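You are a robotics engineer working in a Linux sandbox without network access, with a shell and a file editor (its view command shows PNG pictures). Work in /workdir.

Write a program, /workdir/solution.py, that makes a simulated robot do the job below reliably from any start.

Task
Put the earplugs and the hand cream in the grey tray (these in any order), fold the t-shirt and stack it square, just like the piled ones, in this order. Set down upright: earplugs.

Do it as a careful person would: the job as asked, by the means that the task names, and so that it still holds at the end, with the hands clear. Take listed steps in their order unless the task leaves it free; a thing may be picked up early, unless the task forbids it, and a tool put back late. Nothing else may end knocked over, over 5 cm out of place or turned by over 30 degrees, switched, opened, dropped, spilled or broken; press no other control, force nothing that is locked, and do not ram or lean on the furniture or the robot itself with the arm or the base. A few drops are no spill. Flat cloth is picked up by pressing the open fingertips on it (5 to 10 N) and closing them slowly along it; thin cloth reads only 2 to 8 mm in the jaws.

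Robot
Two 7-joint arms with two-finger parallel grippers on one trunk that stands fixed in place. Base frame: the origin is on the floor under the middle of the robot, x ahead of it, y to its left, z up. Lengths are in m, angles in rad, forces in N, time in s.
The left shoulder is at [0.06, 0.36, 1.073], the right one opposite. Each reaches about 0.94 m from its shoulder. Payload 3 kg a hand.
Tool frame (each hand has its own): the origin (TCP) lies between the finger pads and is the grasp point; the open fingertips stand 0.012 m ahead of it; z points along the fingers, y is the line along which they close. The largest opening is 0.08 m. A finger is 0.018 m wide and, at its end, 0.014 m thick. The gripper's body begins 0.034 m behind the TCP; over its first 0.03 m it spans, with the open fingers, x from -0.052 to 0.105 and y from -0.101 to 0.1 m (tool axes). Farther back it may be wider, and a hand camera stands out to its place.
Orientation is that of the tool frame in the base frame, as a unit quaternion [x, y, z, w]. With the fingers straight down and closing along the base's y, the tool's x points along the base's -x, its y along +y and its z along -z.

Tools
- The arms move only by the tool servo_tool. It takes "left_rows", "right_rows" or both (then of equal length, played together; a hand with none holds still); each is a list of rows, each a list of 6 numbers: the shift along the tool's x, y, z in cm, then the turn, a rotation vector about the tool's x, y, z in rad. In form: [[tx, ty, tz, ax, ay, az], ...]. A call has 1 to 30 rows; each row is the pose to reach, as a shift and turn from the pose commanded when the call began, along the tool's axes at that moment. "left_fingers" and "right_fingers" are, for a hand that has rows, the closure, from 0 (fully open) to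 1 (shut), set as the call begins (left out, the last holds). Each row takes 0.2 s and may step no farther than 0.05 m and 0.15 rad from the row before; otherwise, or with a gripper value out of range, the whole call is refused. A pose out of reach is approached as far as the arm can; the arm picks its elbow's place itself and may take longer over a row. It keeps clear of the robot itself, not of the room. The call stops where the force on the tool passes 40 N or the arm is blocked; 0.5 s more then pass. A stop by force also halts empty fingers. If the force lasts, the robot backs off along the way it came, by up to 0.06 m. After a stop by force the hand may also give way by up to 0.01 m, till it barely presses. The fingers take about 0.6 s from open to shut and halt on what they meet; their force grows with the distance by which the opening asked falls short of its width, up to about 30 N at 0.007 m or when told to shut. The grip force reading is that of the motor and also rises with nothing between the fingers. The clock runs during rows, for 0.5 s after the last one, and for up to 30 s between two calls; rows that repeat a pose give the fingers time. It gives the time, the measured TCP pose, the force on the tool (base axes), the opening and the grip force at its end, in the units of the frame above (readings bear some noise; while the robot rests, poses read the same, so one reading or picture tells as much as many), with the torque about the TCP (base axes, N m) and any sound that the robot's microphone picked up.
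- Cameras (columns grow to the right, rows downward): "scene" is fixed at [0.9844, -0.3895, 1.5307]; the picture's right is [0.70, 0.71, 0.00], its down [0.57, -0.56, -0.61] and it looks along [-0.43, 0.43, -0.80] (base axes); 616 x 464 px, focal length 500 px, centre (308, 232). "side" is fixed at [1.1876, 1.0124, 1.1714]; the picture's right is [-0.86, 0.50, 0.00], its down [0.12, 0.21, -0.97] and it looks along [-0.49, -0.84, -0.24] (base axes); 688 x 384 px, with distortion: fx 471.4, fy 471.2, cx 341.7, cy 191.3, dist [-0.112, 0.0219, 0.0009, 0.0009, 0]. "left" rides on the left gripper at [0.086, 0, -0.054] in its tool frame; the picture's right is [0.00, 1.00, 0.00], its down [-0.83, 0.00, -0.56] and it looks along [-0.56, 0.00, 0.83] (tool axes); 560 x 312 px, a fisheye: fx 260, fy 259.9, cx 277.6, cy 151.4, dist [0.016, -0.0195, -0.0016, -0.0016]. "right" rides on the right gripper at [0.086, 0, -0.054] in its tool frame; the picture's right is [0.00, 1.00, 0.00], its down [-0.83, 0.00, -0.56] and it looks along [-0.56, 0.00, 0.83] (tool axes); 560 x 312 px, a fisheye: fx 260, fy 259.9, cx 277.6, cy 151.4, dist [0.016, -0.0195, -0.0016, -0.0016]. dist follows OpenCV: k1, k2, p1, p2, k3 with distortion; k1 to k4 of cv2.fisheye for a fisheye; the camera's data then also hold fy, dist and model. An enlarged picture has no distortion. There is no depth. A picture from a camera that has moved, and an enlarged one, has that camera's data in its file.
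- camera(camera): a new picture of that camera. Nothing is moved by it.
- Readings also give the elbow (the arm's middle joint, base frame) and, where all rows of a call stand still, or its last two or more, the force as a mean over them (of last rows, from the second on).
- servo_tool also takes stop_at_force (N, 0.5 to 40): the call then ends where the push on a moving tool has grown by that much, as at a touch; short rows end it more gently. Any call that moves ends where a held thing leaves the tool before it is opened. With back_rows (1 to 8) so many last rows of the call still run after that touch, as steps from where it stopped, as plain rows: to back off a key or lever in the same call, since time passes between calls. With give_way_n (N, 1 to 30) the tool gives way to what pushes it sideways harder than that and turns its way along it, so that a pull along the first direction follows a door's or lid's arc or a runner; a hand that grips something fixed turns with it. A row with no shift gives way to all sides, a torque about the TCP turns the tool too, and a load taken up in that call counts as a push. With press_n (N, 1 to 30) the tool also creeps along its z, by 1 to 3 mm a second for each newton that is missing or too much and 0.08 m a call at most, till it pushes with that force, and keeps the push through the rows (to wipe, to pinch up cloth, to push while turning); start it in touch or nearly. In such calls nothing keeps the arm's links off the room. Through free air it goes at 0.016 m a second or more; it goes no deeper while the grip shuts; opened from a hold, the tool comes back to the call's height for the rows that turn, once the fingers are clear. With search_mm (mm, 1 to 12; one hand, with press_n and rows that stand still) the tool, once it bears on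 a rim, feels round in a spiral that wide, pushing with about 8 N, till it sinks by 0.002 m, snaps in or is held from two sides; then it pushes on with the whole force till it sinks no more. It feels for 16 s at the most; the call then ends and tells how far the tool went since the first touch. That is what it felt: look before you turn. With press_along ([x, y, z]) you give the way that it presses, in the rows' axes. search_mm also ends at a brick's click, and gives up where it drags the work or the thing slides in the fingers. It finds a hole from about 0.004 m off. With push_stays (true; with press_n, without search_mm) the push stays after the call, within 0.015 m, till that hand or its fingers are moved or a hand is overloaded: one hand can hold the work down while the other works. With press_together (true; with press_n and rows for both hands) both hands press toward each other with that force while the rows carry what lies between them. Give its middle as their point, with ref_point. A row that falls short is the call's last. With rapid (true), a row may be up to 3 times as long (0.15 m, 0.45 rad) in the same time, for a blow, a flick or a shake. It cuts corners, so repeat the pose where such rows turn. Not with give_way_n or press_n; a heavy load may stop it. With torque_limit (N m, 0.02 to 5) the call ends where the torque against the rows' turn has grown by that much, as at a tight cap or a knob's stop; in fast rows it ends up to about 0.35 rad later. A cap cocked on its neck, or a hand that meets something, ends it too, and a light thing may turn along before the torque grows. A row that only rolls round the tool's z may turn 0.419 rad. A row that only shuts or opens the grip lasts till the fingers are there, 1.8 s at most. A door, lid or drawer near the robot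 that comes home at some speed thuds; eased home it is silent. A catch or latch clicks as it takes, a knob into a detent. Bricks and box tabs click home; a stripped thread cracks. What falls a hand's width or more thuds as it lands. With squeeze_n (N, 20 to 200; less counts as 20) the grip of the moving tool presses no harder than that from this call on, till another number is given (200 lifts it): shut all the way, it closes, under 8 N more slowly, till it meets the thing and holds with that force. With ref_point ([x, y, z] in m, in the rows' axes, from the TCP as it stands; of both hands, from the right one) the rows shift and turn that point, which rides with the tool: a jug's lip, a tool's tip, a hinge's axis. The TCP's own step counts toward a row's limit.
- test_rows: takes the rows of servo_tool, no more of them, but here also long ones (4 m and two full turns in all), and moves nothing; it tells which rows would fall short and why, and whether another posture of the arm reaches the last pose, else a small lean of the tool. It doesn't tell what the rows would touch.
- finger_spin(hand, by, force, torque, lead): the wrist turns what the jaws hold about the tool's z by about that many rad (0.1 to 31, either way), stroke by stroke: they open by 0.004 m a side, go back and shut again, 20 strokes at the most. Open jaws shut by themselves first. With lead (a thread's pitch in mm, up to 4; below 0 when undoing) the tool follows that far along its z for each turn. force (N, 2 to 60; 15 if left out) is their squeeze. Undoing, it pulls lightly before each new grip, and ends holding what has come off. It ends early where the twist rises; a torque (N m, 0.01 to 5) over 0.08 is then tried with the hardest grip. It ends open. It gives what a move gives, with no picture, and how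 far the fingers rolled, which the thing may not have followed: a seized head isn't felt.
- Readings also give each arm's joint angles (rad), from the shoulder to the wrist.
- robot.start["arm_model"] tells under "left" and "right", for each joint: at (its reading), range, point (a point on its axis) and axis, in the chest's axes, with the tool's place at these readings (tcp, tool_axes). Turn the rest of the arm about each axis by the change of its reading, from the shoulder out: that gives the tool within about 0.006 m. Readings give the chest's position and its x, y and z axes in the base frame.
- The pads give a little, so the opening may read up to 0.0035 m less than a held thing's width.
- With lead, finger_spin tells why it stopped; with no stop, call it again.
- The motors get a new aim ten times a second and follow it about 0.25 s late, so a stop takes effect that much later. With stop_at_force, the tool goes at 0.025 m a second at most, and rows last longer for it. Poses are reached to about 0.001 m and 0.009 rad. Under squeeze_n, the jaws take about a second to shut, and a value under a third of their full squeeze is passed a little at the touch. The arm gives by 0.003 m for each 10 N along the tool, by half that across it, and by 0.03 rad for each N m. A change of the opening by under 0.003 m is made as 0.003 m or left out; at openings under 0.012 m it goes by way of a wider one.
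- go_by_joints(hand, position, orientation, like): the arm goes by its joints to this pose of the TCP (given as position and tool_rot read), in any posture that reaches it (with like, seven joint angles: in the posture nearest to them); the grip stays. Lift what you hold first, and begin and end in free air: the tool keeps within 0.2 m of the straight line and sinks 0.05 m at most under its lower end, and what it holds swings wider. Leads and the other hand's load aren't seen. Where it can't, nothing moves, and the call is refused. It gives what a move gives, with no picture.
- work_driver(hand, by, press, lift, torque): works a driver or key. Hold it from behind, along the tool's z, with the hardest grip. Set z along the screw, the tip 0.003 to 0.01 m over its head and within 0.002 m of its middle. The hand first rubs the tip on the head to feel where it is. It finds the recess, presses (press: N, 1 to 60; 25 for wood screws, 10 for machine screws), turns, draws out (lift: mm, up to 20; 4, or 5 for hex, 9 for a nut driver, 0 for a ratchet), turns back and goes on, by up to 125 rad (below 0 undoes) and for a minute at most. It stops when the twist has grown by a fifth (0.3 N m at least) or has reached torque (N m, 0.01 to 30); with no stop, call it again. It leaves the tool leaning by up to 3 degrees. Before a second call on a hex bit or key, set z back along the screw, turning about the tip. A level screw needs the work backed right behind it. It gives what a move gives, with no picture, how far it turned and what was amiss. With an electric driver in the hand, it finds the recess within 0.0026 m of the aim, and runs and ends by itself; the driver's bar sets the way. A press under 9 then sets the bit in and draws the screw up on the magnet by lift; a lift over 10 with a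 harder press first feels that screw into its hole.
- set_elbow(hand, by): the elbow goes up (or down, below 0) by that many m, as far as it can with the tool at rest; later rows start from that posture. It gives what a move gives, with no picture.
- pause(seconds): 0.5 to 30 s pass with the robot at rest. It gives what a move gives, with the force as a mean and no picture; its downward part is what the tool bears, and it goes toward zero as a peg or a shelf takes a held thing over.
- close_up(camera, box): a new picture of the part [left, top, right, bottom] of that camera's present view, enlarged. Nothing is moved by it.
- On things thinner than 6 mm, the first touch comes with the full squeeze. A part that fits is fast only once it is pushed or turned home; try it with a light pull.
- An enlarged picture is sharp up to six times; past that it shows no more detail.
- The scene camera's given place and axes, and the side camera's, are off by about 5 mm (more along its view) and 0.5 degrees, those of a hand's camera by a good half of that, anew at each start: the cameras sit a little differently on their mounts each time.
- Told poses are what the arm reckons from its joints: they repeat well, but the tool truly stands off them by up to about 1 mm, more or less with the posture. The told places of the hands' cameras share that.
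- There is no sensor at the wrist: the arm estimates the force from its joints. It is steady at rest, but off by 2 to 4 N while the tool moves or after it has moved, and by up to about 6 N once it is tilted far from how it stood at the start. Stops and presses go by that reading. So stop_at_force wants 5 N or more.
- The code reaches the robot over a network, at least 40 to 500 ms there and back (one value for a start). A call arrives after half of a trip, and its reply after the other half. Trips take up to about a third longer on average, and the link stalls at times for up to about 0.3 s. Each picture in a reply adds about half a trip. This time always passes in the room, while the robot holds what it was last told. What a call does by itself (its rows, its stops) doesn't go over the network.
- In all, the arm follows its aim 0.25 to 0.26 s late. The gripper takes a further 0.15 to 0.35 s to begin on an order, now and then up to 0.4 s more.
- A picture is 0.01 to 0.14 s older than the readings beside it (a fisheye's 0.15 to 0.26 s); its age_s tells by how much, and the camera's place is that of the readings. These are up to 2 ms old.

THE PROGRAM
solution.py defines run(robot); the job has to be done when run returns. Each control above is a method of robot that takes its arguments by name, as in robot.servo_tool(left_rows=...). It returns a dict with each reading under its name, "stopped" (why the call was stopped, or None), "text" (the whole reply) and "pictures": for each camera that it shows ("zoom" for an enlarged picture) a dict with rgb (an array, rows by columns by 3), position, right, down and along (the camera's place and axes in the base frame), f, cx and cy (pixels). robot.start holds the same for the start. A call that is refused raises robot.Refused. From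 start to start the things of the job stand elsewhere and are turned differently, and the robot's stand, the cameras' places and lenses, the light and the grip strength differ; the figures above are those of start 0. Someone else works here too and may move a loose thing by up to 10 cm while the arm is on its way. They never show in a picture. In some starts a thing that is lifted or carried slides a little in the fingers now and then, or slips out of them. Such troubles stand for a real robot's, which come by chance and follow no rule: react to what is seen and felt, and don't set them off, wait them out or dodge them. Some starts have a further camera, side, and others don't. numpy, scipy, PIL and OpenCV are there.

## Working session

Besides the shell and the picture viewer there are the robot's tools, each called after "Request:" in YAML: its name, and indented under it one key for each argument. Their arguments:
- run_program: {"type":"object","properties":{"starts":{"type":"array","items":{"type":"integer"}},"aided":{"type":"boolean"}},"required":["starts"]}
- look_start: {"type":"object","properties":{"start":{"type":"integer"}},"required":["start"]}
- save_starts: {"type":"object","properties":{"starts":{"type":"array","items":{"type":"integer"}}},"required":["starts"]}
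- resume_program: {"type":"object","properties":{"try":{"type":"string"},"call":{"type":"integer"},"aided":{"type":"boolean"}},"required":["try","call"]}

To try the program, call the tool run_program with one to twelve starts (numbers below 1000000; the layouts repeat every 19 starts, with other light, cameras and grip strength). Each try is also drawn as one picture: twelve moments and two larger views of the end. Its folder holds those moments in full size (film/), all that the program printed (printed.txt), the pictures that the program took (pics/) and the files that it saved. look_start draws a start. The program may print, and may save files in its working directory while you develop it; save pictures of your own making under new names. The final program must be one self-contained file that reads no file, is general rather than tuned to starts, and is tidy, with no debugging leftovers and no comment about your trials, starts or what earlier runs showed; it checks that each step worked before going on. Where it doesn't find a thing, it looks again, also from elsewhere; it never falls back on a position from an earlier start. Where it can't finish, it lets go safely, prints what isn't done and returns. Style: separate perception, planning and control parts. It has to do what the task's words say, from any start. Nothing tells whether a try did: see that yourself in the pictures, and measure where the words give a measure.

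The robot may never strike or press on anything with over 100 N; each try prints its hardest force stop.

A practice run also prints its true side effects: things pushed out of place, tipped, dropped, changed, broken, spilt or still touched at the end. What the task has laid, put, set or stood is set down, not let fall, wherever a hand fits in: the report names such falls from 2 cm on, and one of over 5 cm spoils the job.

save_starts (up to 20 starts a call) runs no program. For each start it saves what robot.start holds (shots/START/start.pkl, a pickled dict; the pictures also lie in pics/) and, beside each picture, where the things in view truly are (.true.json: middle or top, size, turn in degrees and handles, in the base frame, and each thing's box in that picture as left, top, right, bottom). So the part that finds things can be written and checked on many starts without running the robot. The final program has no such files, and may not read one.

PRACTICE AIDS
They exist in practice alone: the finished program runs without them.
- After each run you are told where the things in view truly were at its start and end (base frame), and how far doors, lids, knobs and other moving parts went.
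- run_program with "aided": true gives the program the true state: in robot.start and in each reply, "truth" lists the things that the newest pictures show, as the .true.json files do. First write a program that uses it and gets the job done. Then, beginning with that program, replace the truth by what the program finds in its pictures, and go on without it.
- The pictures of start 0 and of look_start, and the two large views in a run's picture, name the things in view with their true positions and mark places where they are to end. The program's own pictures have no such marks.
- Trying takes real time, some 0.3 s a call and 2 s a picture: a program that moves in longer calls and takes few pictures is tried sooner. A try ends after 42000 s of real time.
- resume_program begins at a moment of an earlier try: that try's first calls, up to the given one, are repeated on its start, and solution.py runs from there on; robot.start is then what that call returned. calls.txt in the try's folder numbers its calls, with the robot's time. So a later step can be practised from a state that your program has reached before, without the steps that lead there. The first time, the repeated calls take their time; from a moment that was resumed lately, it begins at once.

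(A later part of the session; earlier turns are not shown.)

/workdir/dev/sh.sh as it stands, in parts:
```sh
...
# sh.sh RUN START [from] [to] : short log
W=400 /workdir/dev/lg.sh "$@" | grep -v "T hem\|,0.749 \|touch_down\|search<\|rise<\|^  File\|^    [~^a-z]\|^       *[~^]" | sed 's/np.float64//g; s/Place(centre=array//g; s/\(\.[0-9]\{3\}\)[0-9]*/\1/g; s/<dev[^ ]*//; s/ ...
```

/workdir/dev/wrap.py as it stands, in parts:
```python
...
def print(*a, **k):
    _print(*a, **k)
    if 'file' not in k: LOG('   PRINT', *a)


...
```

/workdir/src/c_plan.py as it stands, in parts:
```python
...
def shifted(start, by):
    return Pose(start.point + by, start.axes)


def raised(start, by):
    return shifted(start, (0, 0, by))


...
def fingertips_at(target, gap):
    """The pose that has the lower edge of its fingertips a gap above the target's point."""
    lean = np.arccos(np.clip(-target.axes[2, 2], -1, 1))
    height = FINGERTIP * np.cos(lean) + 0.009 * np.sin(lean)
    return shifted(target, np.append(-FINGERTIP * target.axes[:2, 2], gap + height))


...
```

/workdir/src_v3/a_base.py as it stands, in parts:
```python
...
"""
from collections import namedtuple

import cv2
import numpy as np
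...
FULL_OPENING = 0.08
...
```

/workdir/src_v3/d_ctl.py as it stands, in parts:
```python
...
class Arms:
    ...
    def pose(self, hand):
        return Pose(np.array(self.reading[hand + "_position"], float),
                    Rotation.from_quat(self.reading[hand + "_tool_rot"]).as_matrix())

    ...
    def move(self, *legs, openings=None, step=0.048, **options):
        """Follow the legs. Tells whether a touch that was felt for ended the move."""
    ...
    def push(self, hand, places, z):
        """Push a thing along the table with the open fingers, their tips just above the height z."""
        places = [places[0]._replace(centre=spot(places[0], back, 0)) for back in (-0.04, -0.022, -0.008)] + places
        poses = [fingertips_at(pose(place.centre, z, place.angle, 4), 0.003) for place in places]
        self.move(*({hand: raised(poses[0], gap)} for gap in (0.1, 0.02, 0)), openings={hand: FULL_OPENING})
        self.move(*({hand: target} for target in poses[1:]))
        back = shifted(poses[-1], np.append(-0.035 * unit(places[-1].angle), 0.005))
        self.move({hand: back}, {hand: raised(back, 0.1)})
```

```bash
cd /workdir && for s in 60 61 62 63 64 65 66 67 68 69 70 71; do echo "== $s $(grep -h '# variant' runs/044_start$s/log.txt)"; grep -h "# hem \[\|# hem 0\|# half" runs/044_start$s/log.txt | sed 's/np.float64//g; s/Place(centre=array//g; s/\(\.[0-9]\{3\}\)[0-9]*/\1/g; s/angle=//g' | cut -c1-170; grep -h "set_fingers<pinch<pinch" runs/044_start$s/log.txt | tail -3| sed 's/ q[-0-9.,]*//g' | cut -c1-150; done; X=0.48,0.96 Y=-0.28,0.36 R=0.0016 C=4 G=1.3 python3 dev/views.py 044 60,61,62,63,64,65,66,67,68,69,70,71 see_half
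```

```text
== 60    # variant 0 0.045 0.05
   # hem 0.594 inset 0.085 height 0.393
   # half ([0.559, 0.045]), 0) ([0.736, 0.034]), -0.795) -3.429 [(0.340), (0.357)]
[92] set_fingers<pinch<pinch 1 t=196.4 w=85174 | r 0.712,-0.176,0.755 F-0,-0,9 o4.6 g12
[126] set_fingers<pinch<pinch 1 t=267.3 w=85992 | l 0.884,0.161,0.758 F2,0,11 o4.9 g34
[130] set_fingers<pinch<pinch 1 t=276.9 w=86363 | r 0.649,0.190,0.759 F1,1,10 o6.6 g23
== 61    # variant 1 0.057 0.05
   # hem 0.52 inset 0.081 height 0.397
   # hem 0.584 inset 0.081 height 0.405
   # half ([0.549, 0.045]), 0) ([0.733, 0.038]), -0.842) -2.175 [(0.340), (0.350)]
[86] set_fingers<pinch<pinch 1 t=170.4 w=84723 | l 0.689,0.167,0.755 F-1,1,10 o4.5 g8 | r 0.716,-0.191,0.755 F1,-0,9 o4.8 g8
[123] set_fingers<pinch<pinch 1 t=249.2 w=85921 | l 0.870,0.169,0.758 F-1,1,10 o8.6 g13
[127] set_fingers<pinch<pinch 1 t=258.1 w=86270 | r 0.646,0.192,0.759 F0,1,10 o8.0 g11
== 62    # variant 2 0.045 0.066
   # hem 0.594 inset 0.082 height 0.396
   # half ([0.559, 0.045]), 0) ([0.739, 0.041]), 1.380) -1.323 [(0.332), (0.354)]
[87] set_fingers<pinch<pinch 1 t=182.9 w=84620 | l 0.687,0.190,0.754 F0,-0,10 o3.4 g24 | r 0.709,-0.169,0.755 F1,2,9 o3.4 g24
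[112] set_fingers<pinch<pinch 1 t=237.8 w=85531 | l 0.871,0.174,0.758 F0,-2,10 o7.1 g19
[116] set_fingers<pinch<pinch 1 t=247.2 w=85885 | r 0.643,0.194,0.758 F0,1,10 o8.1 g18
== 63    # variant 3 0.057 0.066
   # hem 0.612 inset 0.079 height 0.400
   # hem 0.57 inset 0.079 height 0.380
   # half ([0.535, 0.045]), 0) ([0.707, 0.03 ]), -1.347) -4.912 [(0.323), (0.351)]
[88] set_fingers<pinch<pinch 1 t=170.8 w=84742 | l 0.671,0.190,0.755 F0,-0,9 o4.2 g9 | r 0.682,-0.172,0.756 F1,1,9 o3.1 g8
[93] set_fingers<pinch<pinch 1 t=182.1 w=85166 | r 0.687,-0.162,0.756 F0,1,9 o3.3 g12
[133] set_fingers<pinch<pinch 1 t=260.5 w=86302 | l 0.844,0.155,0.759 F-0,0,9 o6.2 g15
== 64    # variant 0 0.045 0.05
   # hem 0.562 inset 0.084 height 0.394
   # half ([0.527, 0.045]), 0) ([0.707, 0.044]), 0.0) -0.229 [(0.342), (0.349)]
[88] set_fingers<pinch<pinch 1 t=160.1 w=84671 | l 0.689,0.166,0.755 F1,3,9 o4.2 g14 | r 0.712,-0.194,0.755 F-1,-0,9 o4.0 g14
[123] set_fingers<pinch<pinch 1 t=227.6 w=85671 | l 0.845,0.179,0.758 F-4,1,8 o4.4 g43
[128] set_fingers<pinch<pinch 1 t=239.4 w=86126 | r 0.607,0.194,0.759 F-3,-1,8 o6.8 g22
== 65    # variant 1 0.057 0.05
   # hem 0.52 inset 0.084 height 0.395
   # hem 0.564 inset 0.084 height 0.403
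   # half ([0.529, 0.045]), 0) ([0.715, 0.038]), -0.682) -2.150 [(0.344), (0.354)]
[97] set_fingers<pinch<pinch 1 t=180.8 w=84456 | l 0.691,0.177,0.754 F-1,1,9 o3.9 g32 | r 0.715,-0.179,0.754 F-0,-1,9 o3.7 g6
[133] set_fingers<pinch<pinch 1 t=257.4 w=85742 | l 0.853,0.169,0.760 F0,1,9 o7.6 g13
[138] set_fingers<pinch<pinch 1 t=269.7 w=86202 | r 0.628,0.192,0.758 F1,-2,10 o5.3 g6
== 66    # variant 2 0.045 0.066
   # hem 0.598 inset 0.083 height 0.396
   # hem 0.52 inset 0.083 height 0.385
   # hem 0.548 inset 0.083 height 0.393
   # half ([0.513, 0.045]), 0) ([0.691, 0.034]), -2.045) -3.575 [(0.339), (0.350)]
[90] set_fingers<pinch<pinch 1 t=169.7 w=84909 | r 0.711,-0.174,0.755 F-2,0,9 o4.3 g6
[132] set_fingers<pinch<pinch 1 t=258.0 w=86453 | l 0.837,0.160,0.758 F0,0,9 o6.0 g8
[137] set_fingers<pinch<pinch 1 t=267.1 w=86791 | r 0.603,0.189,0.759 F-2,0,9 o7.0 g19
== 67    # variant 3 0.057 0.066
   # hem 0.582 inset 0.085 height 0.393
   # half ([0.547, 0.045]), 0) ([0.725, 0.048]), 1.507) 0.873 [(0.341), (0.345)]
[86] set_fingers<pinch<pinch 1 t=156.8 w=84452 | l 0.697,0.173,0.754 F0,0,9 o4.1 g21 | r 0.708,-0.186,0.755 F2,1,9 o6.0 g5
[120] set_fingers<pinch<pinch 1 t=221.7 w=85325 | l 0.862,0.185,0.757 F-1,0,10 o6.4 g7
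[125] set_fingers<pinch<pinch 1 t=231.2 w=85634 | r 0.635,0.195,0.760 F-2,-1,10 o8.1 g14
== 68    # variant 0 0.045 0.05
   # hem 0.52 inset 0.082 height 0.396
   # hem 0.576 inset 0.082 height 0.404
   # half ([0.541, 0.045]), 0) ([0.721, 0.042]), -0.784) -1.021 [(0.342), (0.343)]
[87] set_fingers<pinch<pinch 1 t=174.1 w=84744 | l 0.692,0.177,0.755 F0,1,9 o4.4 g12 | r 0.703,-0.182,0.755 F-1,-0,9 o3.8 g11
[127] set_fingers<pinch<pinch 1 t=258.9 w=85954 | l 0.862,0.174,0.759 F-0,1,9 o7.2 g18
[132] set_fingers<pinch<pinch 1 t=269.7 w=86329 | r 0.624,0.194,0.759 F-0,1,8 o4.6 g34
== 69    # variant 1 0.057 0.05
   # hem 0.604 inset 0.083 height 0.395
   # hem 0.568 inset 0.083 height 0.380
   # half ([0.533, 0.045]), 0) ([0.708, 0.035]), -2.045) -3.342 [(0.334), (0.353)]
[94] set_fingers<pinch<pinch 1 t=179.3 w=84999 | l 0.681,0.184,0.755 F0,-2,9 o4.0 g14 | r 0.691,-0.157,0.755 F-2,-0,9 o4.0 g14
[125] set_fingers<pinch<pinch 1 t=246.0 w=86203 | l 0.851,0.161,0.758 F0,-2,9 o4.2 g12
[129] set_fingers<pinch<pinch 1 t=254.7 w=86540 | r 0.635,0.188,0.759 F-1,-1,10 o6.8 g26
== 70    # variant 2 0.045 0.066
   # hem 0.592 inset 0.082 height 0.396
   # half ([0.557, 0.045]), 0) ([0.734, 0.042]), 0.0) -0.816 [(0.337), (0.342)]
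[99] set_fingers<pinch<pinch 1 t=201.2 w=84605 | l 0.696,0.195,0.754 F-2,0,8 o3.4 g37 | r 0.690,-0.165,0.755 F-1,-1,9 o4.0 g12
[135] set_fingers<pinch<pinch 1 t=276.0 w=85589 | l 0.873,0.174,0.758 F-3,1,10 o6.9 g15
[140] set_fingers<pinch<pinch 1 t=287.0 w=86012 | r 0.639,0.192,0.759 F-1,-1,9 o6.1 g28
== 71    # variant 3 0.057 0.066
   # hem 0.578 inset 0.085 height 0.393
   # half ([0.543, 0.045]), 0) ([0.727, 0.04 ]), 0.0) -1.687 [(0.341), (0.353)]
[85] set_fingers<pinch<pinch 1 t=151.3 w=84389 | l 0.686,0.181,0.754 F-1,1,10 o3.7 g35 | r 0.704,-0.174,0.755 F1,-2,10 o4.2 g35
[117] set_fingers<pinch<pinch 1 t=216.7 w=85423 | l 0.864,0.170,0.758 F-2,1,9 o8.1 g18
[121] set_fingers<pinch<pinch 1 t=225.6 w=85743 | r 0.639,0.192,0.759 F0,-1,9 o6.9 g25
```

View /workdir/v/o.png

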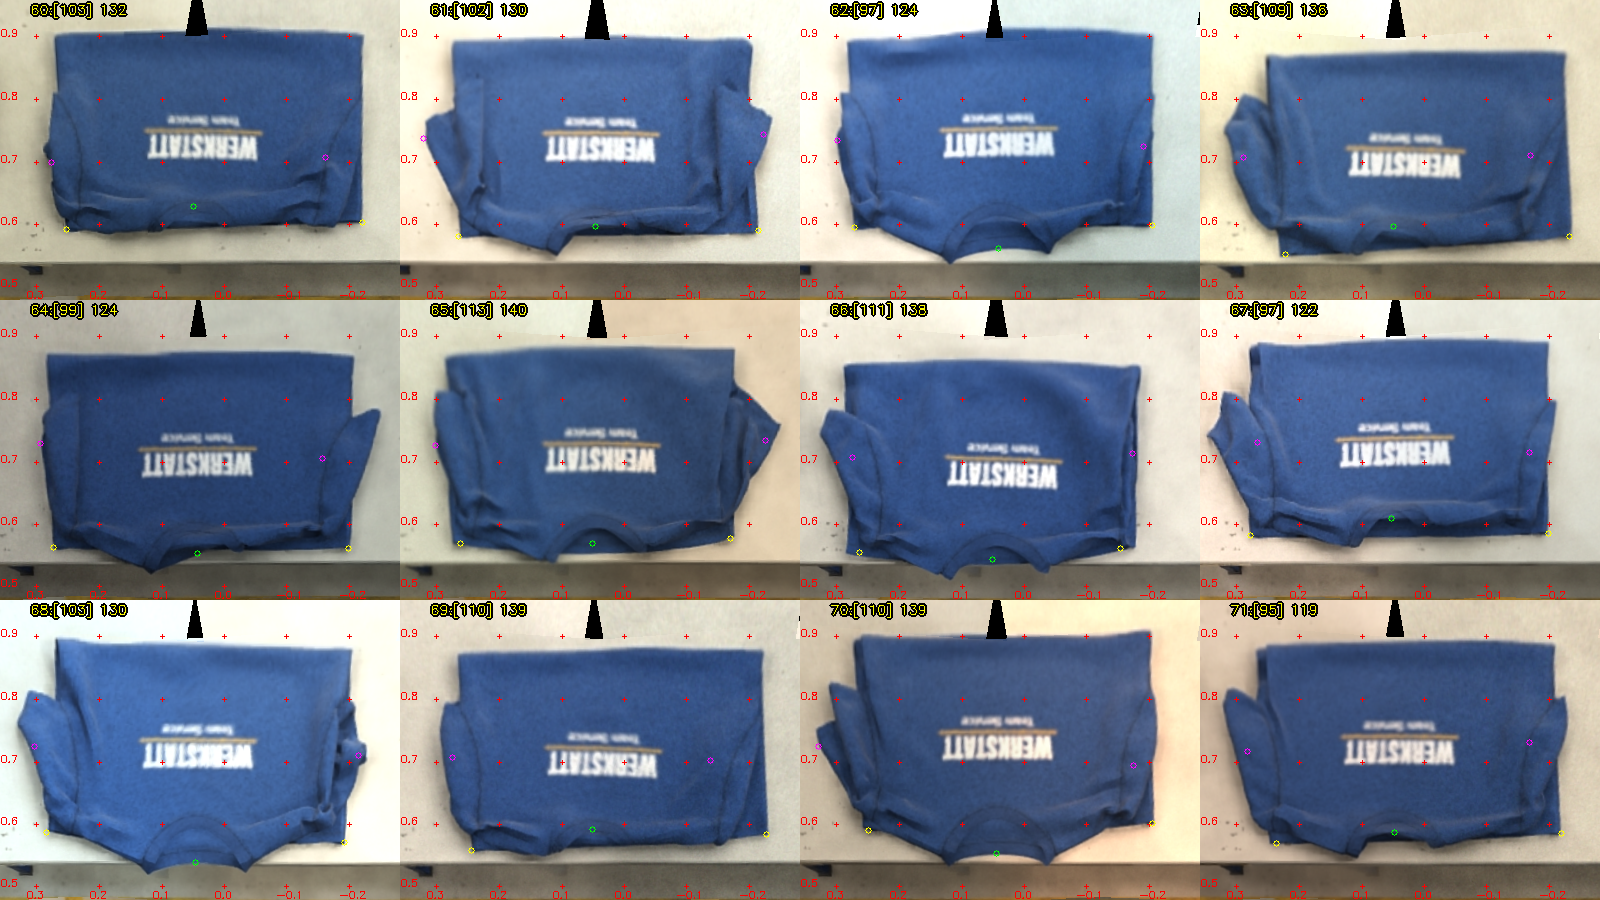

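```bash
cd /workdir && grep -n "^\[13[3-5]\]" runs/044_start63/log.txt | cut -c1-330; ls runs/044_start63; tail -30 runs/044_start63/calls.txt | cut -c1-250 | tail -4; grep -n "^\[14[0-2]\]" runs/044_start64/log.txt | cut -c1-330; tail -3 runs/044_start64/calls.txt | cut -c1-400; grep -h "push<return" runs/044_start*/log.txt | cut -c1-140 | head -50
```

```text
196:[133] set_fingers<pinch<pinch 1 t=260.5 w=86302 | l 0.844,0.155,0.759 F-0,0,9 o6.2 g15 q0.2,1.2,0.2,1.0,-0.3,0.7,-2.7
197:[134] take_crease<fold_onto_pile<stack_shirt 8 t=263.7 w=86429 | l 0.838,0.155,0.788 F-0,1,-1 o4.6 g40 q-0.2,1.2,0.6,1.3,-0.1,0.5,-3.1 | r 0.619,0.114,0.820 F0,-2,1 o79.6 g0 q0.6,0.8,0.1,1.6,-0.6,0.5,1.2
198:[135] pinch<pinch<take_crease 5 t=264.7 w=86479 | r 0.634,0.178,0.814 F0,-0,0 o65.6 g0 q0.7,1.0,0.2,1.3,-0.6,0.7,1.2
calls.txt
film
film.png
log.txt
pics
printed.txt
solution.py
132 254.9 s servo_tool
133 260.5 s servo_tool
134 263.7 s servo_tool
135 264.7 s servo_tool
214:[140] search<see_pile<return_pile right t=None w=86787
219:[141] push<return_pile<put_back 12 t=263.8 w=86789 | r 0.532,-0.239,0.755 F0,-0,0 o80.1 g0 q0.0,0.5,0.2,2.4,-0.5,0.3,1.8
220:[142] push<return_pile<put_back 22 t=268.9 w=86974 | r 0.587,-0.663,0.759 F-0,1,1 o80.1 g0 q-1.0,0.8,0.5,2.0,-0.6,0.5,-0.0 STOP stopped in row 22 (right hand): the force on the tool passed its limit at 40 N (the readin
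140 260.6 s camera
141 263.8 s servo_tool
142 268.9 s servo_tool
[143] push<return_pile<put_back 11 t=306.7 w=87065 | r 0.546,-0.229,0.756 F1,-0,0 o80.1 g0 q0.1,0.5,0.1,2.3,-0.4,0.3,1.7
[144] push<return_pile<put_back 26 t=312.7 w=87269 | r 0.631,-0.718,0.754 F-2,0,1 o80.1 g0 q-1.0,0.9,0.4,1.7,-0.5,0.6,-0.2
[145] push<return_pile<put_back 4 t=314.4 w=87292 | r 0.595,-0.716,0.861 F2,1,-0 o80.1 g0 q-1.1,0.6,0.6,1.9,-0.4,0.7,-0.3
[140] push<return_pile<put_back 11 t=288.1 w=86958 | r 0.481,-0.262,0.755 F-2,0,1 o80.0 g0 q0.1,0.4,0.1,2.5,-0.6,0.2,1.8
[141] push<return_pile<put_back 21 t=293.0 w=87125 | r 0.624,-0.651,0.755 F-3,1,2 o80.0 g0 q-1.0,0.8,0.5,1.9,-0.6,0.6,-0.1
[142] push<return_pile<put_back 4 t=294.7 w=87180 | r 0.591,-0.650,0.861 F0,-2,-1 o80.0 g0 q-1.1,0.5,0.6,2.0,-0.5,0.6,-0.2
[129] push<return_pile<put_back 11 t=278.1 w=86701 | r 0.489,-0.268,0.756 F-1,1,0 o80.0 g0 q0.2,0.4,-0.0,2.5,-0.4,0.2,1.6
[130] push<return_pile<put_back 18 t=282.6 w=86864 | r 0.600,-0.594,0.754 F-0,2,1 o79.7 g0 q-0.8,0.7,0.3,2.1,-0.5,0.4,0.2
[131] push<return_pile<put_back 4 t=285.1 w=86914 | r 0.565,-0.584,0.859 F1,2,1 o80.0 g0 q-0.9,0.4,0.5,2.3,-0.3,0.5,0.0
[141] push<return_pile<put_back 12 t=263.8 w=86789 | r 0.532,-0.239,0.755 F0,-0,0 o80.1 g0 q0.0,0.5,0.2,2.4,-0.5,0.3,1.8
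[142] push<return_pile<put_back 22 t=268.9 w=86974 | r 0.587,-0.663,0.759 F-0,1,1 o80.1 g0 q-1.0,0.8,0.5,2.0,-0.6,0.5,-0.0 STOP stopped in r
[151] push<return_pile<put_back 12 t=295.8 w=86843 | r 0.547,-0.230,0.756 F0,-1,-2 o80.0 g0 q-0.0,0.5,0.2,2.3,-0.6,0.3,1.9
[152] push<return_pile<put_back 24 t=302.0 w=87091 | r 0.619,-0.712,0.756 F1,-1,-1 o80.0 g0 q-1.0,0.9,0.5,1.7,-0.6,0.6,-0.2
[153] push<return_pile<put_back 4 t=303.9 w=87140 | r 0.582,-0.710,0.860 F2,-1,0 o80.0 g0 q-1.2,0.6,0.7,1.9,-0.5,0.7,-0.2
[157] push<return_pile<put_back 15 t=313.1 w=87148 | r 0.792,-0.471,0.756 F1,-2,-0 o80.0 g0 q-0.0,1.0,-0.1,1.3,0.1,0.8,1.4
[158] push<return_pile<put_back 6 t=315.0 w=87199 | r 0.791,-0.539,0.756 F2,0,-2 o80.0 g0 q-0.1,1.1,-0.2,1.2,0.1,0.8,1.3
[159] push<return_pile<put_back 4 t=316.4 w=87232 | r 0.789,-0.503,0.860 F0,-0,-4 o80.0 g0 q-0.1,0.9,-0.2,1.3,0.1,0.9,1.3
[154] push<return_pile<put_back 11 t=298.9 w=87369 | r 0.556,-0.230,0.757 F-1,-0,-1 o80.0 g0 q0.2,0.5,0.0,2.3,-0.3,0.3,1.6
[155] push<return_pile<put_back 26 t=304.8 w=87496 | r 0.625,-0.712,0.754 F-2,1,-0 o80.0 g0 q-0.9,0.9,0.3,1.7,-0.4,0.6,-0.2
[156] push<return_pile<put_back 4 t=306.3 w=87515 | r 0.588,-0.707,0.860 F-1,1,-1 o80.0 g0 q-1.0,0.6,0.5,1.9,-0.3,0.6,-0.2
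[138] push<return_pile<put_back 11 t=255.9 w=86324 | r 0.552,-0.230,0.756 F-1,0,2 o79.9 g0 q-0.0,0.5,0.2,2.3,-0.5,0.3,1.8
[139] push<return_pile<put_back 24 t=261.4 w=86537 | r 0.608,-0.684,0.755 F-1,1,0 o79.9 g0 q-1.0,0.8,0.5,1.9,-0.6,0.5,0.0
[140] push<return_pile<put_back 4 t=262.9 w=86574 | r 0.572,-0.675,0.859 F-1,-1,-0 o79.9 g0 q-1.2,0.5,0.6,2.1,-0.5,0.6,-0.0
[145] push<return_pile<put_back 12 t=297.0 w=86980 | r 0.515,-0.252,0.755 F-0,0,1 o80.0 g0 q-0.1,0.5,0.2,2.4,-0.7,0.3,1.9
[146] push<return_pile<put_back 23 t=302.4 w=87161 | r 0.629,-0.679,0.757 F-0,0,1 o80.0 g0 q-1.0,0.9,0.5,1.8,-0.6,0.6,-0.0
[147] push<return_pile<put_back 4 t=303.9 w=87204 | r 0.596,-0.674,0.861 F-0,0,0 o80.0 g0 q-1.2,0.6,0.7,2.0,-0.5,0.7,-0.1
[142] push<return_pile<put_back 11 t=281.2 w=87172 | r 0.515,-0.264,0.756 F0,1,-1 o80.0 g0 q0.3,0.5,-0.1,2.5,-0.2,0.2,1.5
[143] push<return_pile<put_back 23 t=286.5 w=87325 | r 0.645,-0.693,0.757 F-3,-1,-0 o80.0 g0 q-0.8,0.9,0.3,1.7,-0.4,0.6,-0.3
[144] push<return_pile<put_back 4 t=288.1 w=87353 | r 0.609,-0.691,0.861 F0,2,-0 o80.0 g0 q-0.9,0.6,0.4,1.9,-0.3,0.7,-0.4
[148] push<return_pile<put_back 15 t=296.2 w=87366 | r 0.824,-0.424,0.757 F-1,-1,0 o80.0 g0 q0.1,1.2,-0.2,1.1,0.1,0.9,1.5
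[149] push<return_pile<put_back 7 t=298.3 w=87414 | r 0.807,-0.500,0.756 F-2,1,2 o80.0 g0 q-0.0,1.1,-0.2,1.1,0.1,0.9,1.4
[150] push<return_pile<put_back 4 t=300.0 w=87436 | r 0.807,-0.464,0.861 F1,-2,-0 o80.0 g0 q0.0,0.9,-0.2,1.3,0.1,1.0,1.4
[153] push<return_pile<put_back 12 t=316.5 w=86832 | r 0.529,-0.248,0.756 F1,0,1 o79.8 g0 q-0.0,0.5,0.2,2.4,-0.6,0.3,1.9
[154] push<return_pile<put_back 22 t=322.5 w=87040 | r 0.606,-0.651,0.755 F-1,0,1 o79.8 g0 q-1.0,0.8,0.4,1.9,-0.6,0.5,0.2
[155] push<return_pile<put_back 4 t=324.1 w=87076 | r 0.572,-0.644,0.861 F-0,-1,0 o79.8 g0 q-1.1,0.5,0.6,2.1,-0.5,0.6,0.1
[134] push<return_pile<put_back 12 t=250.6 w=86500 | r 0.561,-0.226,0.756 F2,-1,0 o79.6 g0 q-0.0,0.6,0.2,2.3,-0.5,0.4,1.8
[135] push<return_pile<put_back 26 t=256.4 w=86732 | r 0.618,-0.703,0.756 F-2,1,-2 o79.6 g0 q-1.0,0.9,0.5,1.8,-0.6,0.6,0.0
[136] push<return_pile<put_back 4 t=257.8 w=86755 | r 0.582,-0.696,0.860 F1,0,-2 o79.6 g0 q-1.2,0.6,0.6,2.0,-0.5,0.7,-0.1
[140] push<return_pile<put_back 16 t=265.9 w=86778 | r 0.748,-0.520,0.755 F-1,1,-1 o79.6 g0 q-0.1,0.9,-0.2,1.5,0.1,0.7,1.5
[141] push<return_pile<put_back 6 t=267.8 w=86857 | r 0.716,-0.584,0.756 F0,1,-2 o79.6 g0 q-0.2,0.9,-0.2,1.6,0.1,0.7,1.3
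[142] push<return_pile<put_back 4 t=269.4 w=86909 | r 0.717,-0.549,0.861 F0,1,-0 o79.6 g0 q-0.1,0.7,-0.2,1.7,0.0,0.8,1.3
```

```bash
cd /workdir && grep -h STOP runs/044_start*/log.txt | grep -v "lower<\|survey" | cut -c1-260; cat runs/044_start64/printed.txt | tail; ls runs/044_start64/film; grep -h "STOP" runs/044_start63/log.txt | cut -c1-260
```

```text
[142] push<return_pile<put_back 22 t=268.9 w=86974 | r 0.587,-0.663,0.759 F-0,1,1 o80.1 g0 q-1.0,0.8,0.5,2.0,-0.6,0.5,-0.0 STOP stopped in row 22 (right hand): the force on the tool passed its limit at 40 N (the readin
[23] put_in_tray<fill_tray<dev 13 t=31.9 w=82311 | l 0.744,0.245,0.824 F0,1,-1 o43.2 g0 q0.0,0.8,0.2,1.6,-0.2,0.8,-1.4 STOP stopped in row 13 (left hand): the held thing left the tool; the commanded pose is now the
[23] put_in_tray<fill_tray<dev 8 t=38.1 w=82302 | l 0.796,0.155,0.801 F-2,-0,-1 o0.0 g2 q0.1,1.1,0.2,1.1,-0.2,1.0,-0.9 STOP stopped in row 5 (left hand): the held thing left the tool; the commanded pose is now the 
<run_path>.Trouble: a move was stopped: stopped in row 22 (right hand): the force on the tool passed its limit at 40 N (the readings are from after the stop); the commanded pose is now the measured one
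00_0s.png
01_18s.png
02_36s.png
03_56s.png
04_74s.png
05_92s.png
06_113s.png
07_142s.png
08_169s.png
09_200s.png
10_239s.png
11_269s.png
[11] touch_down<survey<dev 3 t=13.9 w=82262 | l 0.572,0.460,0.752 F1,-2,0 o19.8 g0 q-0.0,0.6,-0.1,2.3,0.2,0.3,-0.3 STOP stopped in row 3 (left hand): the force on the tool passed its limit at 40 N (the readings
[26] lower<put_in_tray<fill_tray 9 t=37.4 w=82284 | l 0.689,0.188,0.766 F1,-1,1 o51.7 g24 q0.0,0.8,0.2,1.8,-0.3,0.6,-1.4 STOP stopped in row 9 (left hand): the force on the tool changed by as much as was asked; the c
[39] lower<put_in_tray<fill_tray 9 t=59.1 w=82307 | l 0.750,0.172,0.781 F1,-0,2 o44.7 g24 q0.2,0.9,0.1,1.5,-0.2,0.8,0.1 STOP stopped in row 9 (left hand): the force on the tool changed by as much as was asked; the c
```

View /workdir/runs/044_start64/film.png

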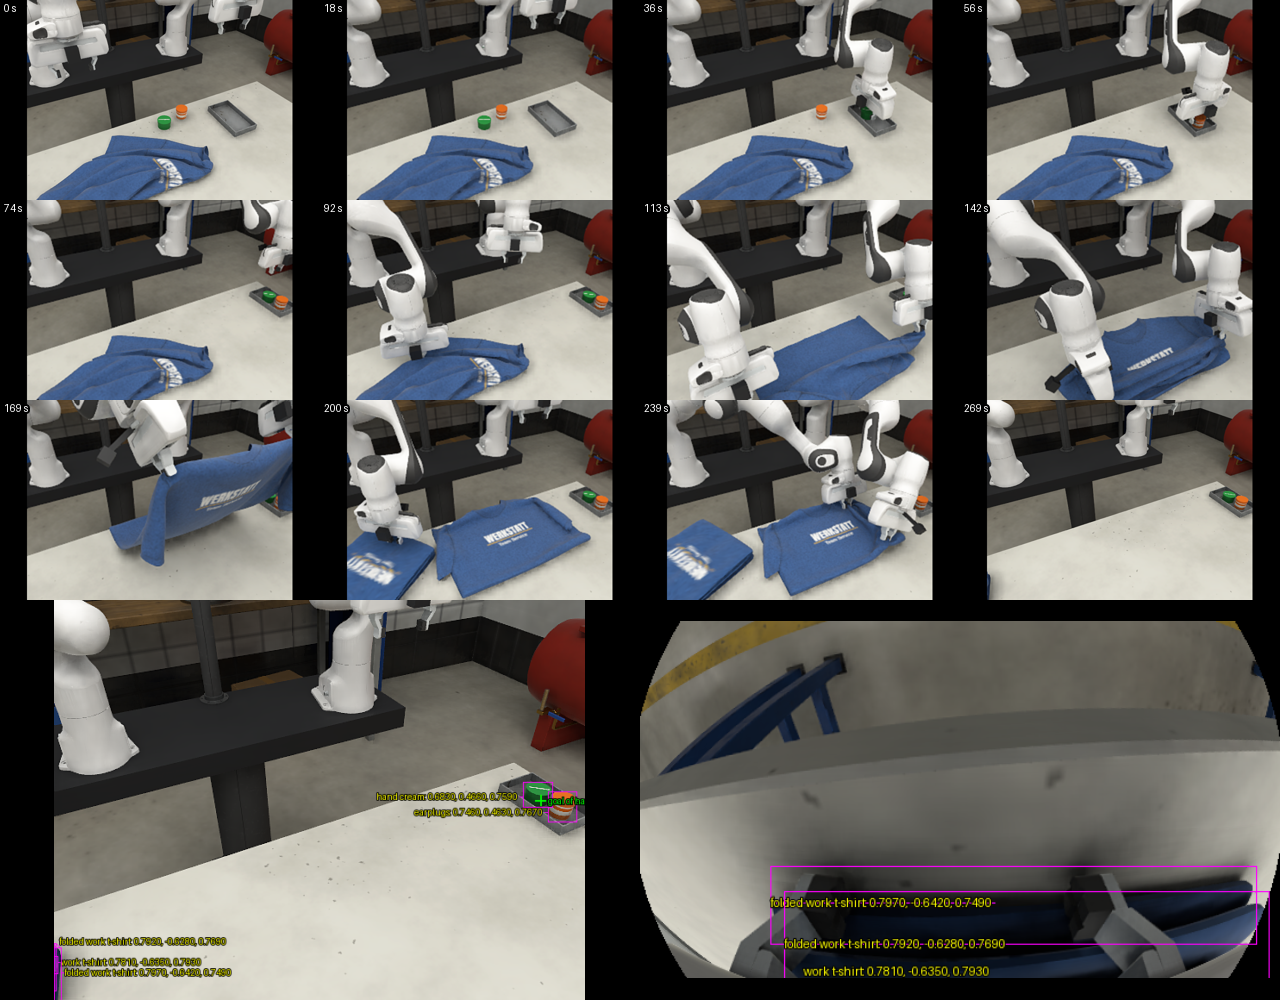

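```bash
cd /workdir && for s in 60 61 62 64 65 66 67 68 69 70 71; do echo -n "$s: "; grep -h "^\[[0-9]*\] fold_onto_pile" runs/044_start$s/log.txt | grep -o "o[0-9.]* g[0-9]*" | head -8 | tr '\n' ' '; echo; done; cat dev/mm.py | head -20; ls runs/044_start60/pics | tail -8
```

```text
60: o4.2 g33 o6.3 g21 o4.2 g33 o5.9 g21 o4.2 g33 o5.9 g21 o4.2 g33 o5.9 g21 
61: o7.0 g9 o7.4 g10 o4.8 g27 o7.0 g9 o4.8 g27 o7.0 g9 o4.8 g27 o7.0 g9 
62: o6.5 g18 o7.1 g16 o5.9 g17 o6.8 g15 o5.9 g17 o6.8 g16 o5.9 g17 o6.8 g15 
64: o3.7 g43 o6.4 g20 o3.5 g43 o6.2 g19 o3.5 g43 o6.2 g19 o3.5 g43 o6.2 g19 
65: o6.2 g8 o4.4 g4 o6.0 g7 o4.4 g3 o6.0 g7 o3.2 g32 o6.2 g7 o3.2 g32 
66: o3.5 g26 o6.3 g17 o3.5 g26 o6.3 g17 o3.5 g26 o6.3 g17 o3.5 g26 o6.3 g17 
67: o4.3 g21 o7.1 g11 o4.1 g21 o7.1 g12 o4.1 g21 o7.1 g12 o4.1 g21 o7.0 g12 
68: o6.3 g14 o4.4 g34 o4.9 g34 o4.2 g34 o4.9 g34 o4.2 g34 o4.9 g34 o4.2 g34 
69: o3.8 g9 o6.0 g24 o3.8 g10 o5.2 g43 o3.8 g9 o5.2 g43 o3.8 g9 o5.0 g43 
70: o4.8 g37 o5.9 g28 o4.6 g37 o5.9 g28 o4.8 g37 o5.9 g28 o4.6 g37 o5.9 g28 
71: o6.7 g13 o6.7 g24 o5.0 g35 o6.7 g24 o5.0 g36 o6.7 g25 o5.0 g35 o6.7 g25 
#!/usr/bin/env python3
# mm.py run starts(comma) glob [a:b] : one row per start
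import sys,glob,cv2,numpy as np,os
W=int(os.environ.get('W',300)); rows=[]; C=int(os.environ.get('C',99))
for s in sys.argv[2].split(','):
    fs=[f for f in sorted(glob.glob(f'/workdir/runs/{sys.argv[1]}_start{s}/{sys.argv[3] if "/" in sys.argv[3] else "pics/*"+sys.argv[3]+"*"}.png')) if '/000_' not in f]
    if len(sys.argv)>4: fs=eval(f'fs[{sys.argv[4]}]') if ':' in sys.argv[4] else [fs[int(k)] for k in sys.argv[4].split(',') if int(k)<len(fs)]
    ims=[]
    for f in fs:
        i=cv2.imread(f); i=cv2.resize(i,(W,int(i.shape[0]*W/i.shape[1])),interpolation=cv2.INTER_AREA if i.shape[1]>W else cv2.INTER_CUBIC)
        for col,t in(((0,0,0),3),((0,255,255),1)): cv2.putText(i,s+':'+os.path.basename(f)[:-4],(4,14),0,0.5,col,t)
        ims.append(i)
    rows+=[ims[k:k+C] for k in range(0,len(ims),C)]
n=max(map(len,rows)); out=[]
for r in rows:
    h=max(i.shape[0] for i in r); row=np.zeros((h,W*n,3),np.uint8)
    for j,i in enumerate(r): row[:i.shape[0],j*W:(j+1)*W]=i
    out.append(row)
cv2.imwrite('/workdir/v/m.png',np.vstack(out)); print(np.vstack(out).shape)
176_right.json
176_right.png
183_right.json
183_right.png
185_left.json
185_left.png
194_left.json
194_left.png
```

```bash
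cd /workdir && python3 - <<'E'
import cv2,glob,numpy as np
ims=[]
for s in (60,61,62,64,65,66,67,68,69,70,71):
    f=[f for f in sorted(glob.glob(f'runs/044_start{s}/pics/*_scene.png')) if '/000_' not in f]
    i=cv2.imread(f[-1]); i=cv2.resize(i,(400,int(400*i.shape[0]/i.shape[1])),interpolation=cv2.INTER_AREA); cv2.putText(i,str(s),(4,16),0,0.6,(0,255,255),2); ims.append(cv2.resize(i,(400,300)))
ims.append(0*ims[0])
cv2.imwrite('v/m.png',np.vstack([np.hstack(ims[k:k+4]) for k in (0,4,8)]))
E
```

```text
(no output)
```

View /workdir/v/m.png

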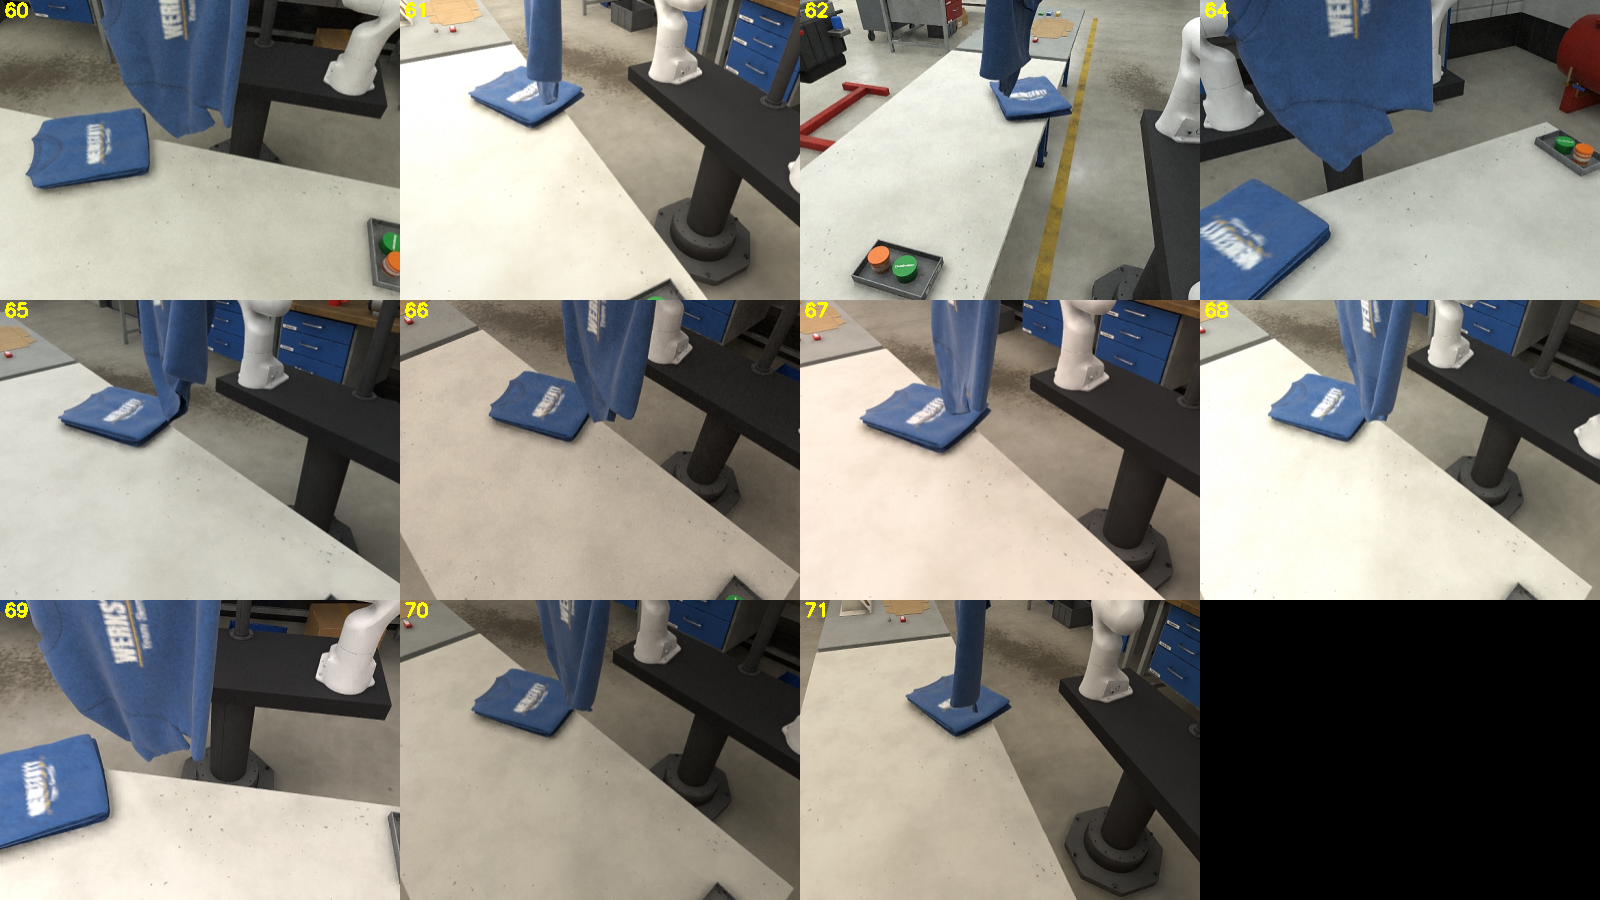

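```bash
cd /workdir && python3 - <<'E'
import cv2,glob,numpy as np
ims=[]
for s in (60,61,62,66,67,68,69,70,71):
    f=sorted(glob.glob(f'runs/044_start{s}/film/*.png'))
    i=cv2.imread(f[-1]); h,w=i.shape[:2]
    b=(i[...,0].astype(int)>1.5*i[...,2]+10)
    b=cv2.morphologyEx(b.astype(np.uint8),cv2.MORPH_OPEN,np.ones((9,9),np.uint8)); b[:,w*2//3:]=0
    n,l,st,c=cv2.connectedComponentsWithStats(b)
    if n<2: ims.append(np.zeros((360,500,3),np.uint8)); continue
    k=1+np.argmax(st[1:,4]); x,y=c[k]; r=max(st[k,2]*0.65,70)
    i=cv2.getRectSubPix(i,(int(2*r),int(1.44*r)),(x,y)); i=cv2.resize(i,(500,360),interpolation=cv2.INTER_CUBIC); cv2.putText(i,str(s),(4,16),0,0.6,(0,255,255),2); ims.append(i)
cv2.imwrite('v/m.png',np.vstack([np.hstack(ims[k:k+3]) for k in (0,3,6)]))
E
```

```text
(no output)
```

View /workdir/v/m.png

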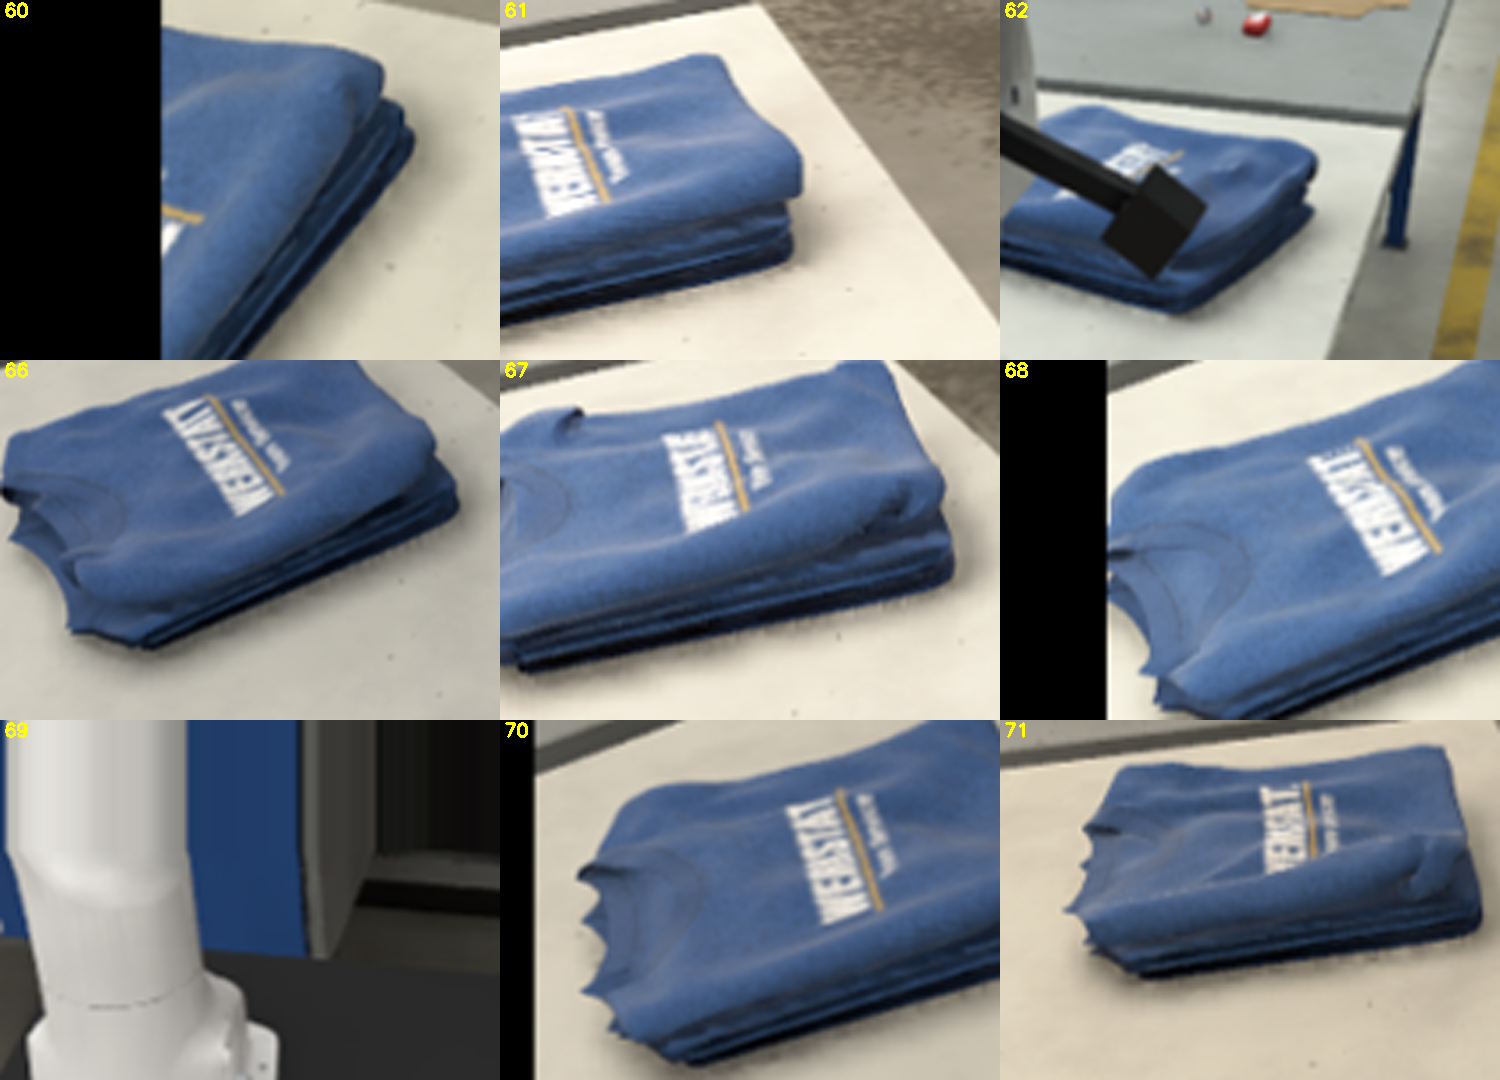

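```bash
cd /workdir && python3 - <<'E'
import re,numpy as np
for s in range(60,72):
    L=open(f'runs/044_start{s}/log.txt').read().split('\n'); out=[]; cur={}; call=''
    for l in L+['[']:
        if l.startswith('['):
            if len(cur)==2:
                (b,ba),(t,ta)=cur[0],cur[1]; a=np.radians(ta+90); d=b-t
                o=f"{call}:{100*(d@[np.cos(a),np.sin(a)]):+.1f},{100*(d@[-np.sin(a),np.cos(a)]):+.1f},{ba-ta:+.0f}"
                if not out or out[-1].split(':')[1]!=o.split(':')[1]: out.append(o)
            cur={}; call=l.split()[0] if l!='[' else ''
        m=re.match(r'      T folded work t-shirt (\S+) (\S+)',l)
        if m: p=np.array(eval(m[1])); cur[int(p[2]>0.76)]=(p[:2],float(m[2]))
    print(s,' '.join(out[:1]+out[1:][-5:]))
E
```

```text
60 [106]:+0.5,-0.1,-3 [114]:-0.2,-1.4,-3 [122]:-0.3,-1.3,-3 [148]:+0.8,-0.8,-2
61 [2]:+0.7,-0.7,-2 [112]:-0.4,-1.1,-3 [119]:-0.4,-1.3,-3 [145]:+0.6,-0.9,-3
62 [2]:+0.2,-0.6,-3 [107]:-0.4,-1.2,-3 [134]:+0.4,-0.2,-2
63 [112]:+0.6,-0.9,-3 [120]:-0.0,-1.5,-1 [129]:+0.1,-1.7,-1
64 [2]:+0.5,-0.2,-3 [110]:-0.5,-1.0,-3 [118]:-0.3,-1.3,-2
65 [116]:+0.5,-0.6,-3 [123]:-0.4,-1.2,-3 [129]:-0.3,-1.4,-3 [156]:+0.7,-0.7,-3 [161]:+0.6,-0.7,-3
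66 [114]:+0.5,-0.5,-3 [121]:-0.3,-1.3,-2 [128]:-0.3,-1.3,-3 [159]:+0.7,-1.4,-3
67 [100]:+0.5,-1.0,-2 [109]:-0.3,-1.3,-3 [143]:+0.5,-1.0,-3
68 [114]:-0.3,-1.3,-3 [123]:-0.1,-1.4,-2
69 [120]:-0.4,-1.4,-3
70 [113]:+0.2,-0.5,-2 [121]:-0.3,-1.3,-3 [130]:-0.2,-1.5,-2 [158]:+0.4,-0.4,-3
71 [98]:+0.5,-0.3,-2 [106]:-0.3,-1.3,-3 [113]:-0.3,-1.4,-3 [139]:+0.6,-1.2,-2 [144]:+0.6,-0.7,-3
```

```bash
cd /workdir && rm -rf src_v4 && cp -r src src_v4 && cat build.sh dev/r_virt.py && python3 - <<'E'
import re
p='src/d_ctl.py'; s=open(p).read()
old=s[s.index('        poses = [fingertips_at(pose(place.centre, z, place.angle, 4), 0.003)'):]
new='''        poses = [fingertips_at(pose(place.centre, z, place.angle, 4), 0.005) for place in places]
        self.move(*({hand: raised(poses[0], gap)} for gap in (0.1, 0.025, 0.008, 0)), openings={hand: FULL_OPENING})
        self.move(*({hand: target} for target in poses[1:]), stop_at_force=20)
        here = self.pose(hand)
        back = shifted(here, np.append(0.035 * here.axes[:2, 0], 0.005))
        self.move({hand: back}, {hand: raised(back, 0.1)})
'''
s=s.replace(old,new); open(p,'w').write(s)

p='src/a_base.py'; s=open(p).read()
s=s.replace('from collections import namedtuple\n','from collections import namedtuple\nfrom contextlib import contextmanager, suppress\n'); open(p,'w').write(s)
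E
```

```text
#!/bin/bash
# build.sh [dev-file]
cd /workdir
if [ -z "$1" ]; then cat src/[a-e]_*.py > solution.py; else cat src/[a-e]_*.py dev/wrap.py dev/$1.py > solution.py; fi
python3 -m py_compile solution.py && wc -l solution.py
def dev(robot):
    global plan_tracks, NEAR_DEPTH
    spy = Spy(robot); job = Job(spy); arms = job.arms
    s = int(__import__('os').getcwd().split('start')[-1]); cx = (0.56, 0.49, 0.535)[s % 3]
    job.survey(); keep(job, 'survey'); job.fill_tray(); job.clear_tray_away(); keep(job, 'clear_tray_away'); job.shirt_y = 0.045
    inner, opening = plan_tracks, Arms.opening
    plan_tracks = lambda *a: {h: [Pose(np.maximum(p.point, [-9, -9, 0.835 if p.point[1] < 0 else 0]), p.axes) for p in t] for h, t in inner(*a).items()}
    Arms.opening = lambda *a: 0.005
    job.look_from(0.36, left=(0.56, 0.215), right=(0.56, -0.125))
    NEAR_DEPTH = 0.055
    real = job.pile
    job.pile = job.pile._replace(place=Place(np.array([0.635, -0.43]), -68)); job.pile_height = 0.039
    job.look_from(0.42, right=(0.5, -0.43))
    try: job.fold_onto_pile(Place(np.array([cx, 0.045]), -3), 0.345)
    except Trouble as e: note('FAILED', e); arms.rise(HANDS, 0.1)
    plan_tracks, Arms.opening = inner, opening
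    job.pile, job.pile_height = real, 0.039
    home = job.pile_home
    job.slide_pile(Place(home.centre + [-0.04, 0], -15), 0.03, 10)
    job.pile_home = Place(home.centre + [0.0, -0.05], home.angle)
    job.return_pile()
```

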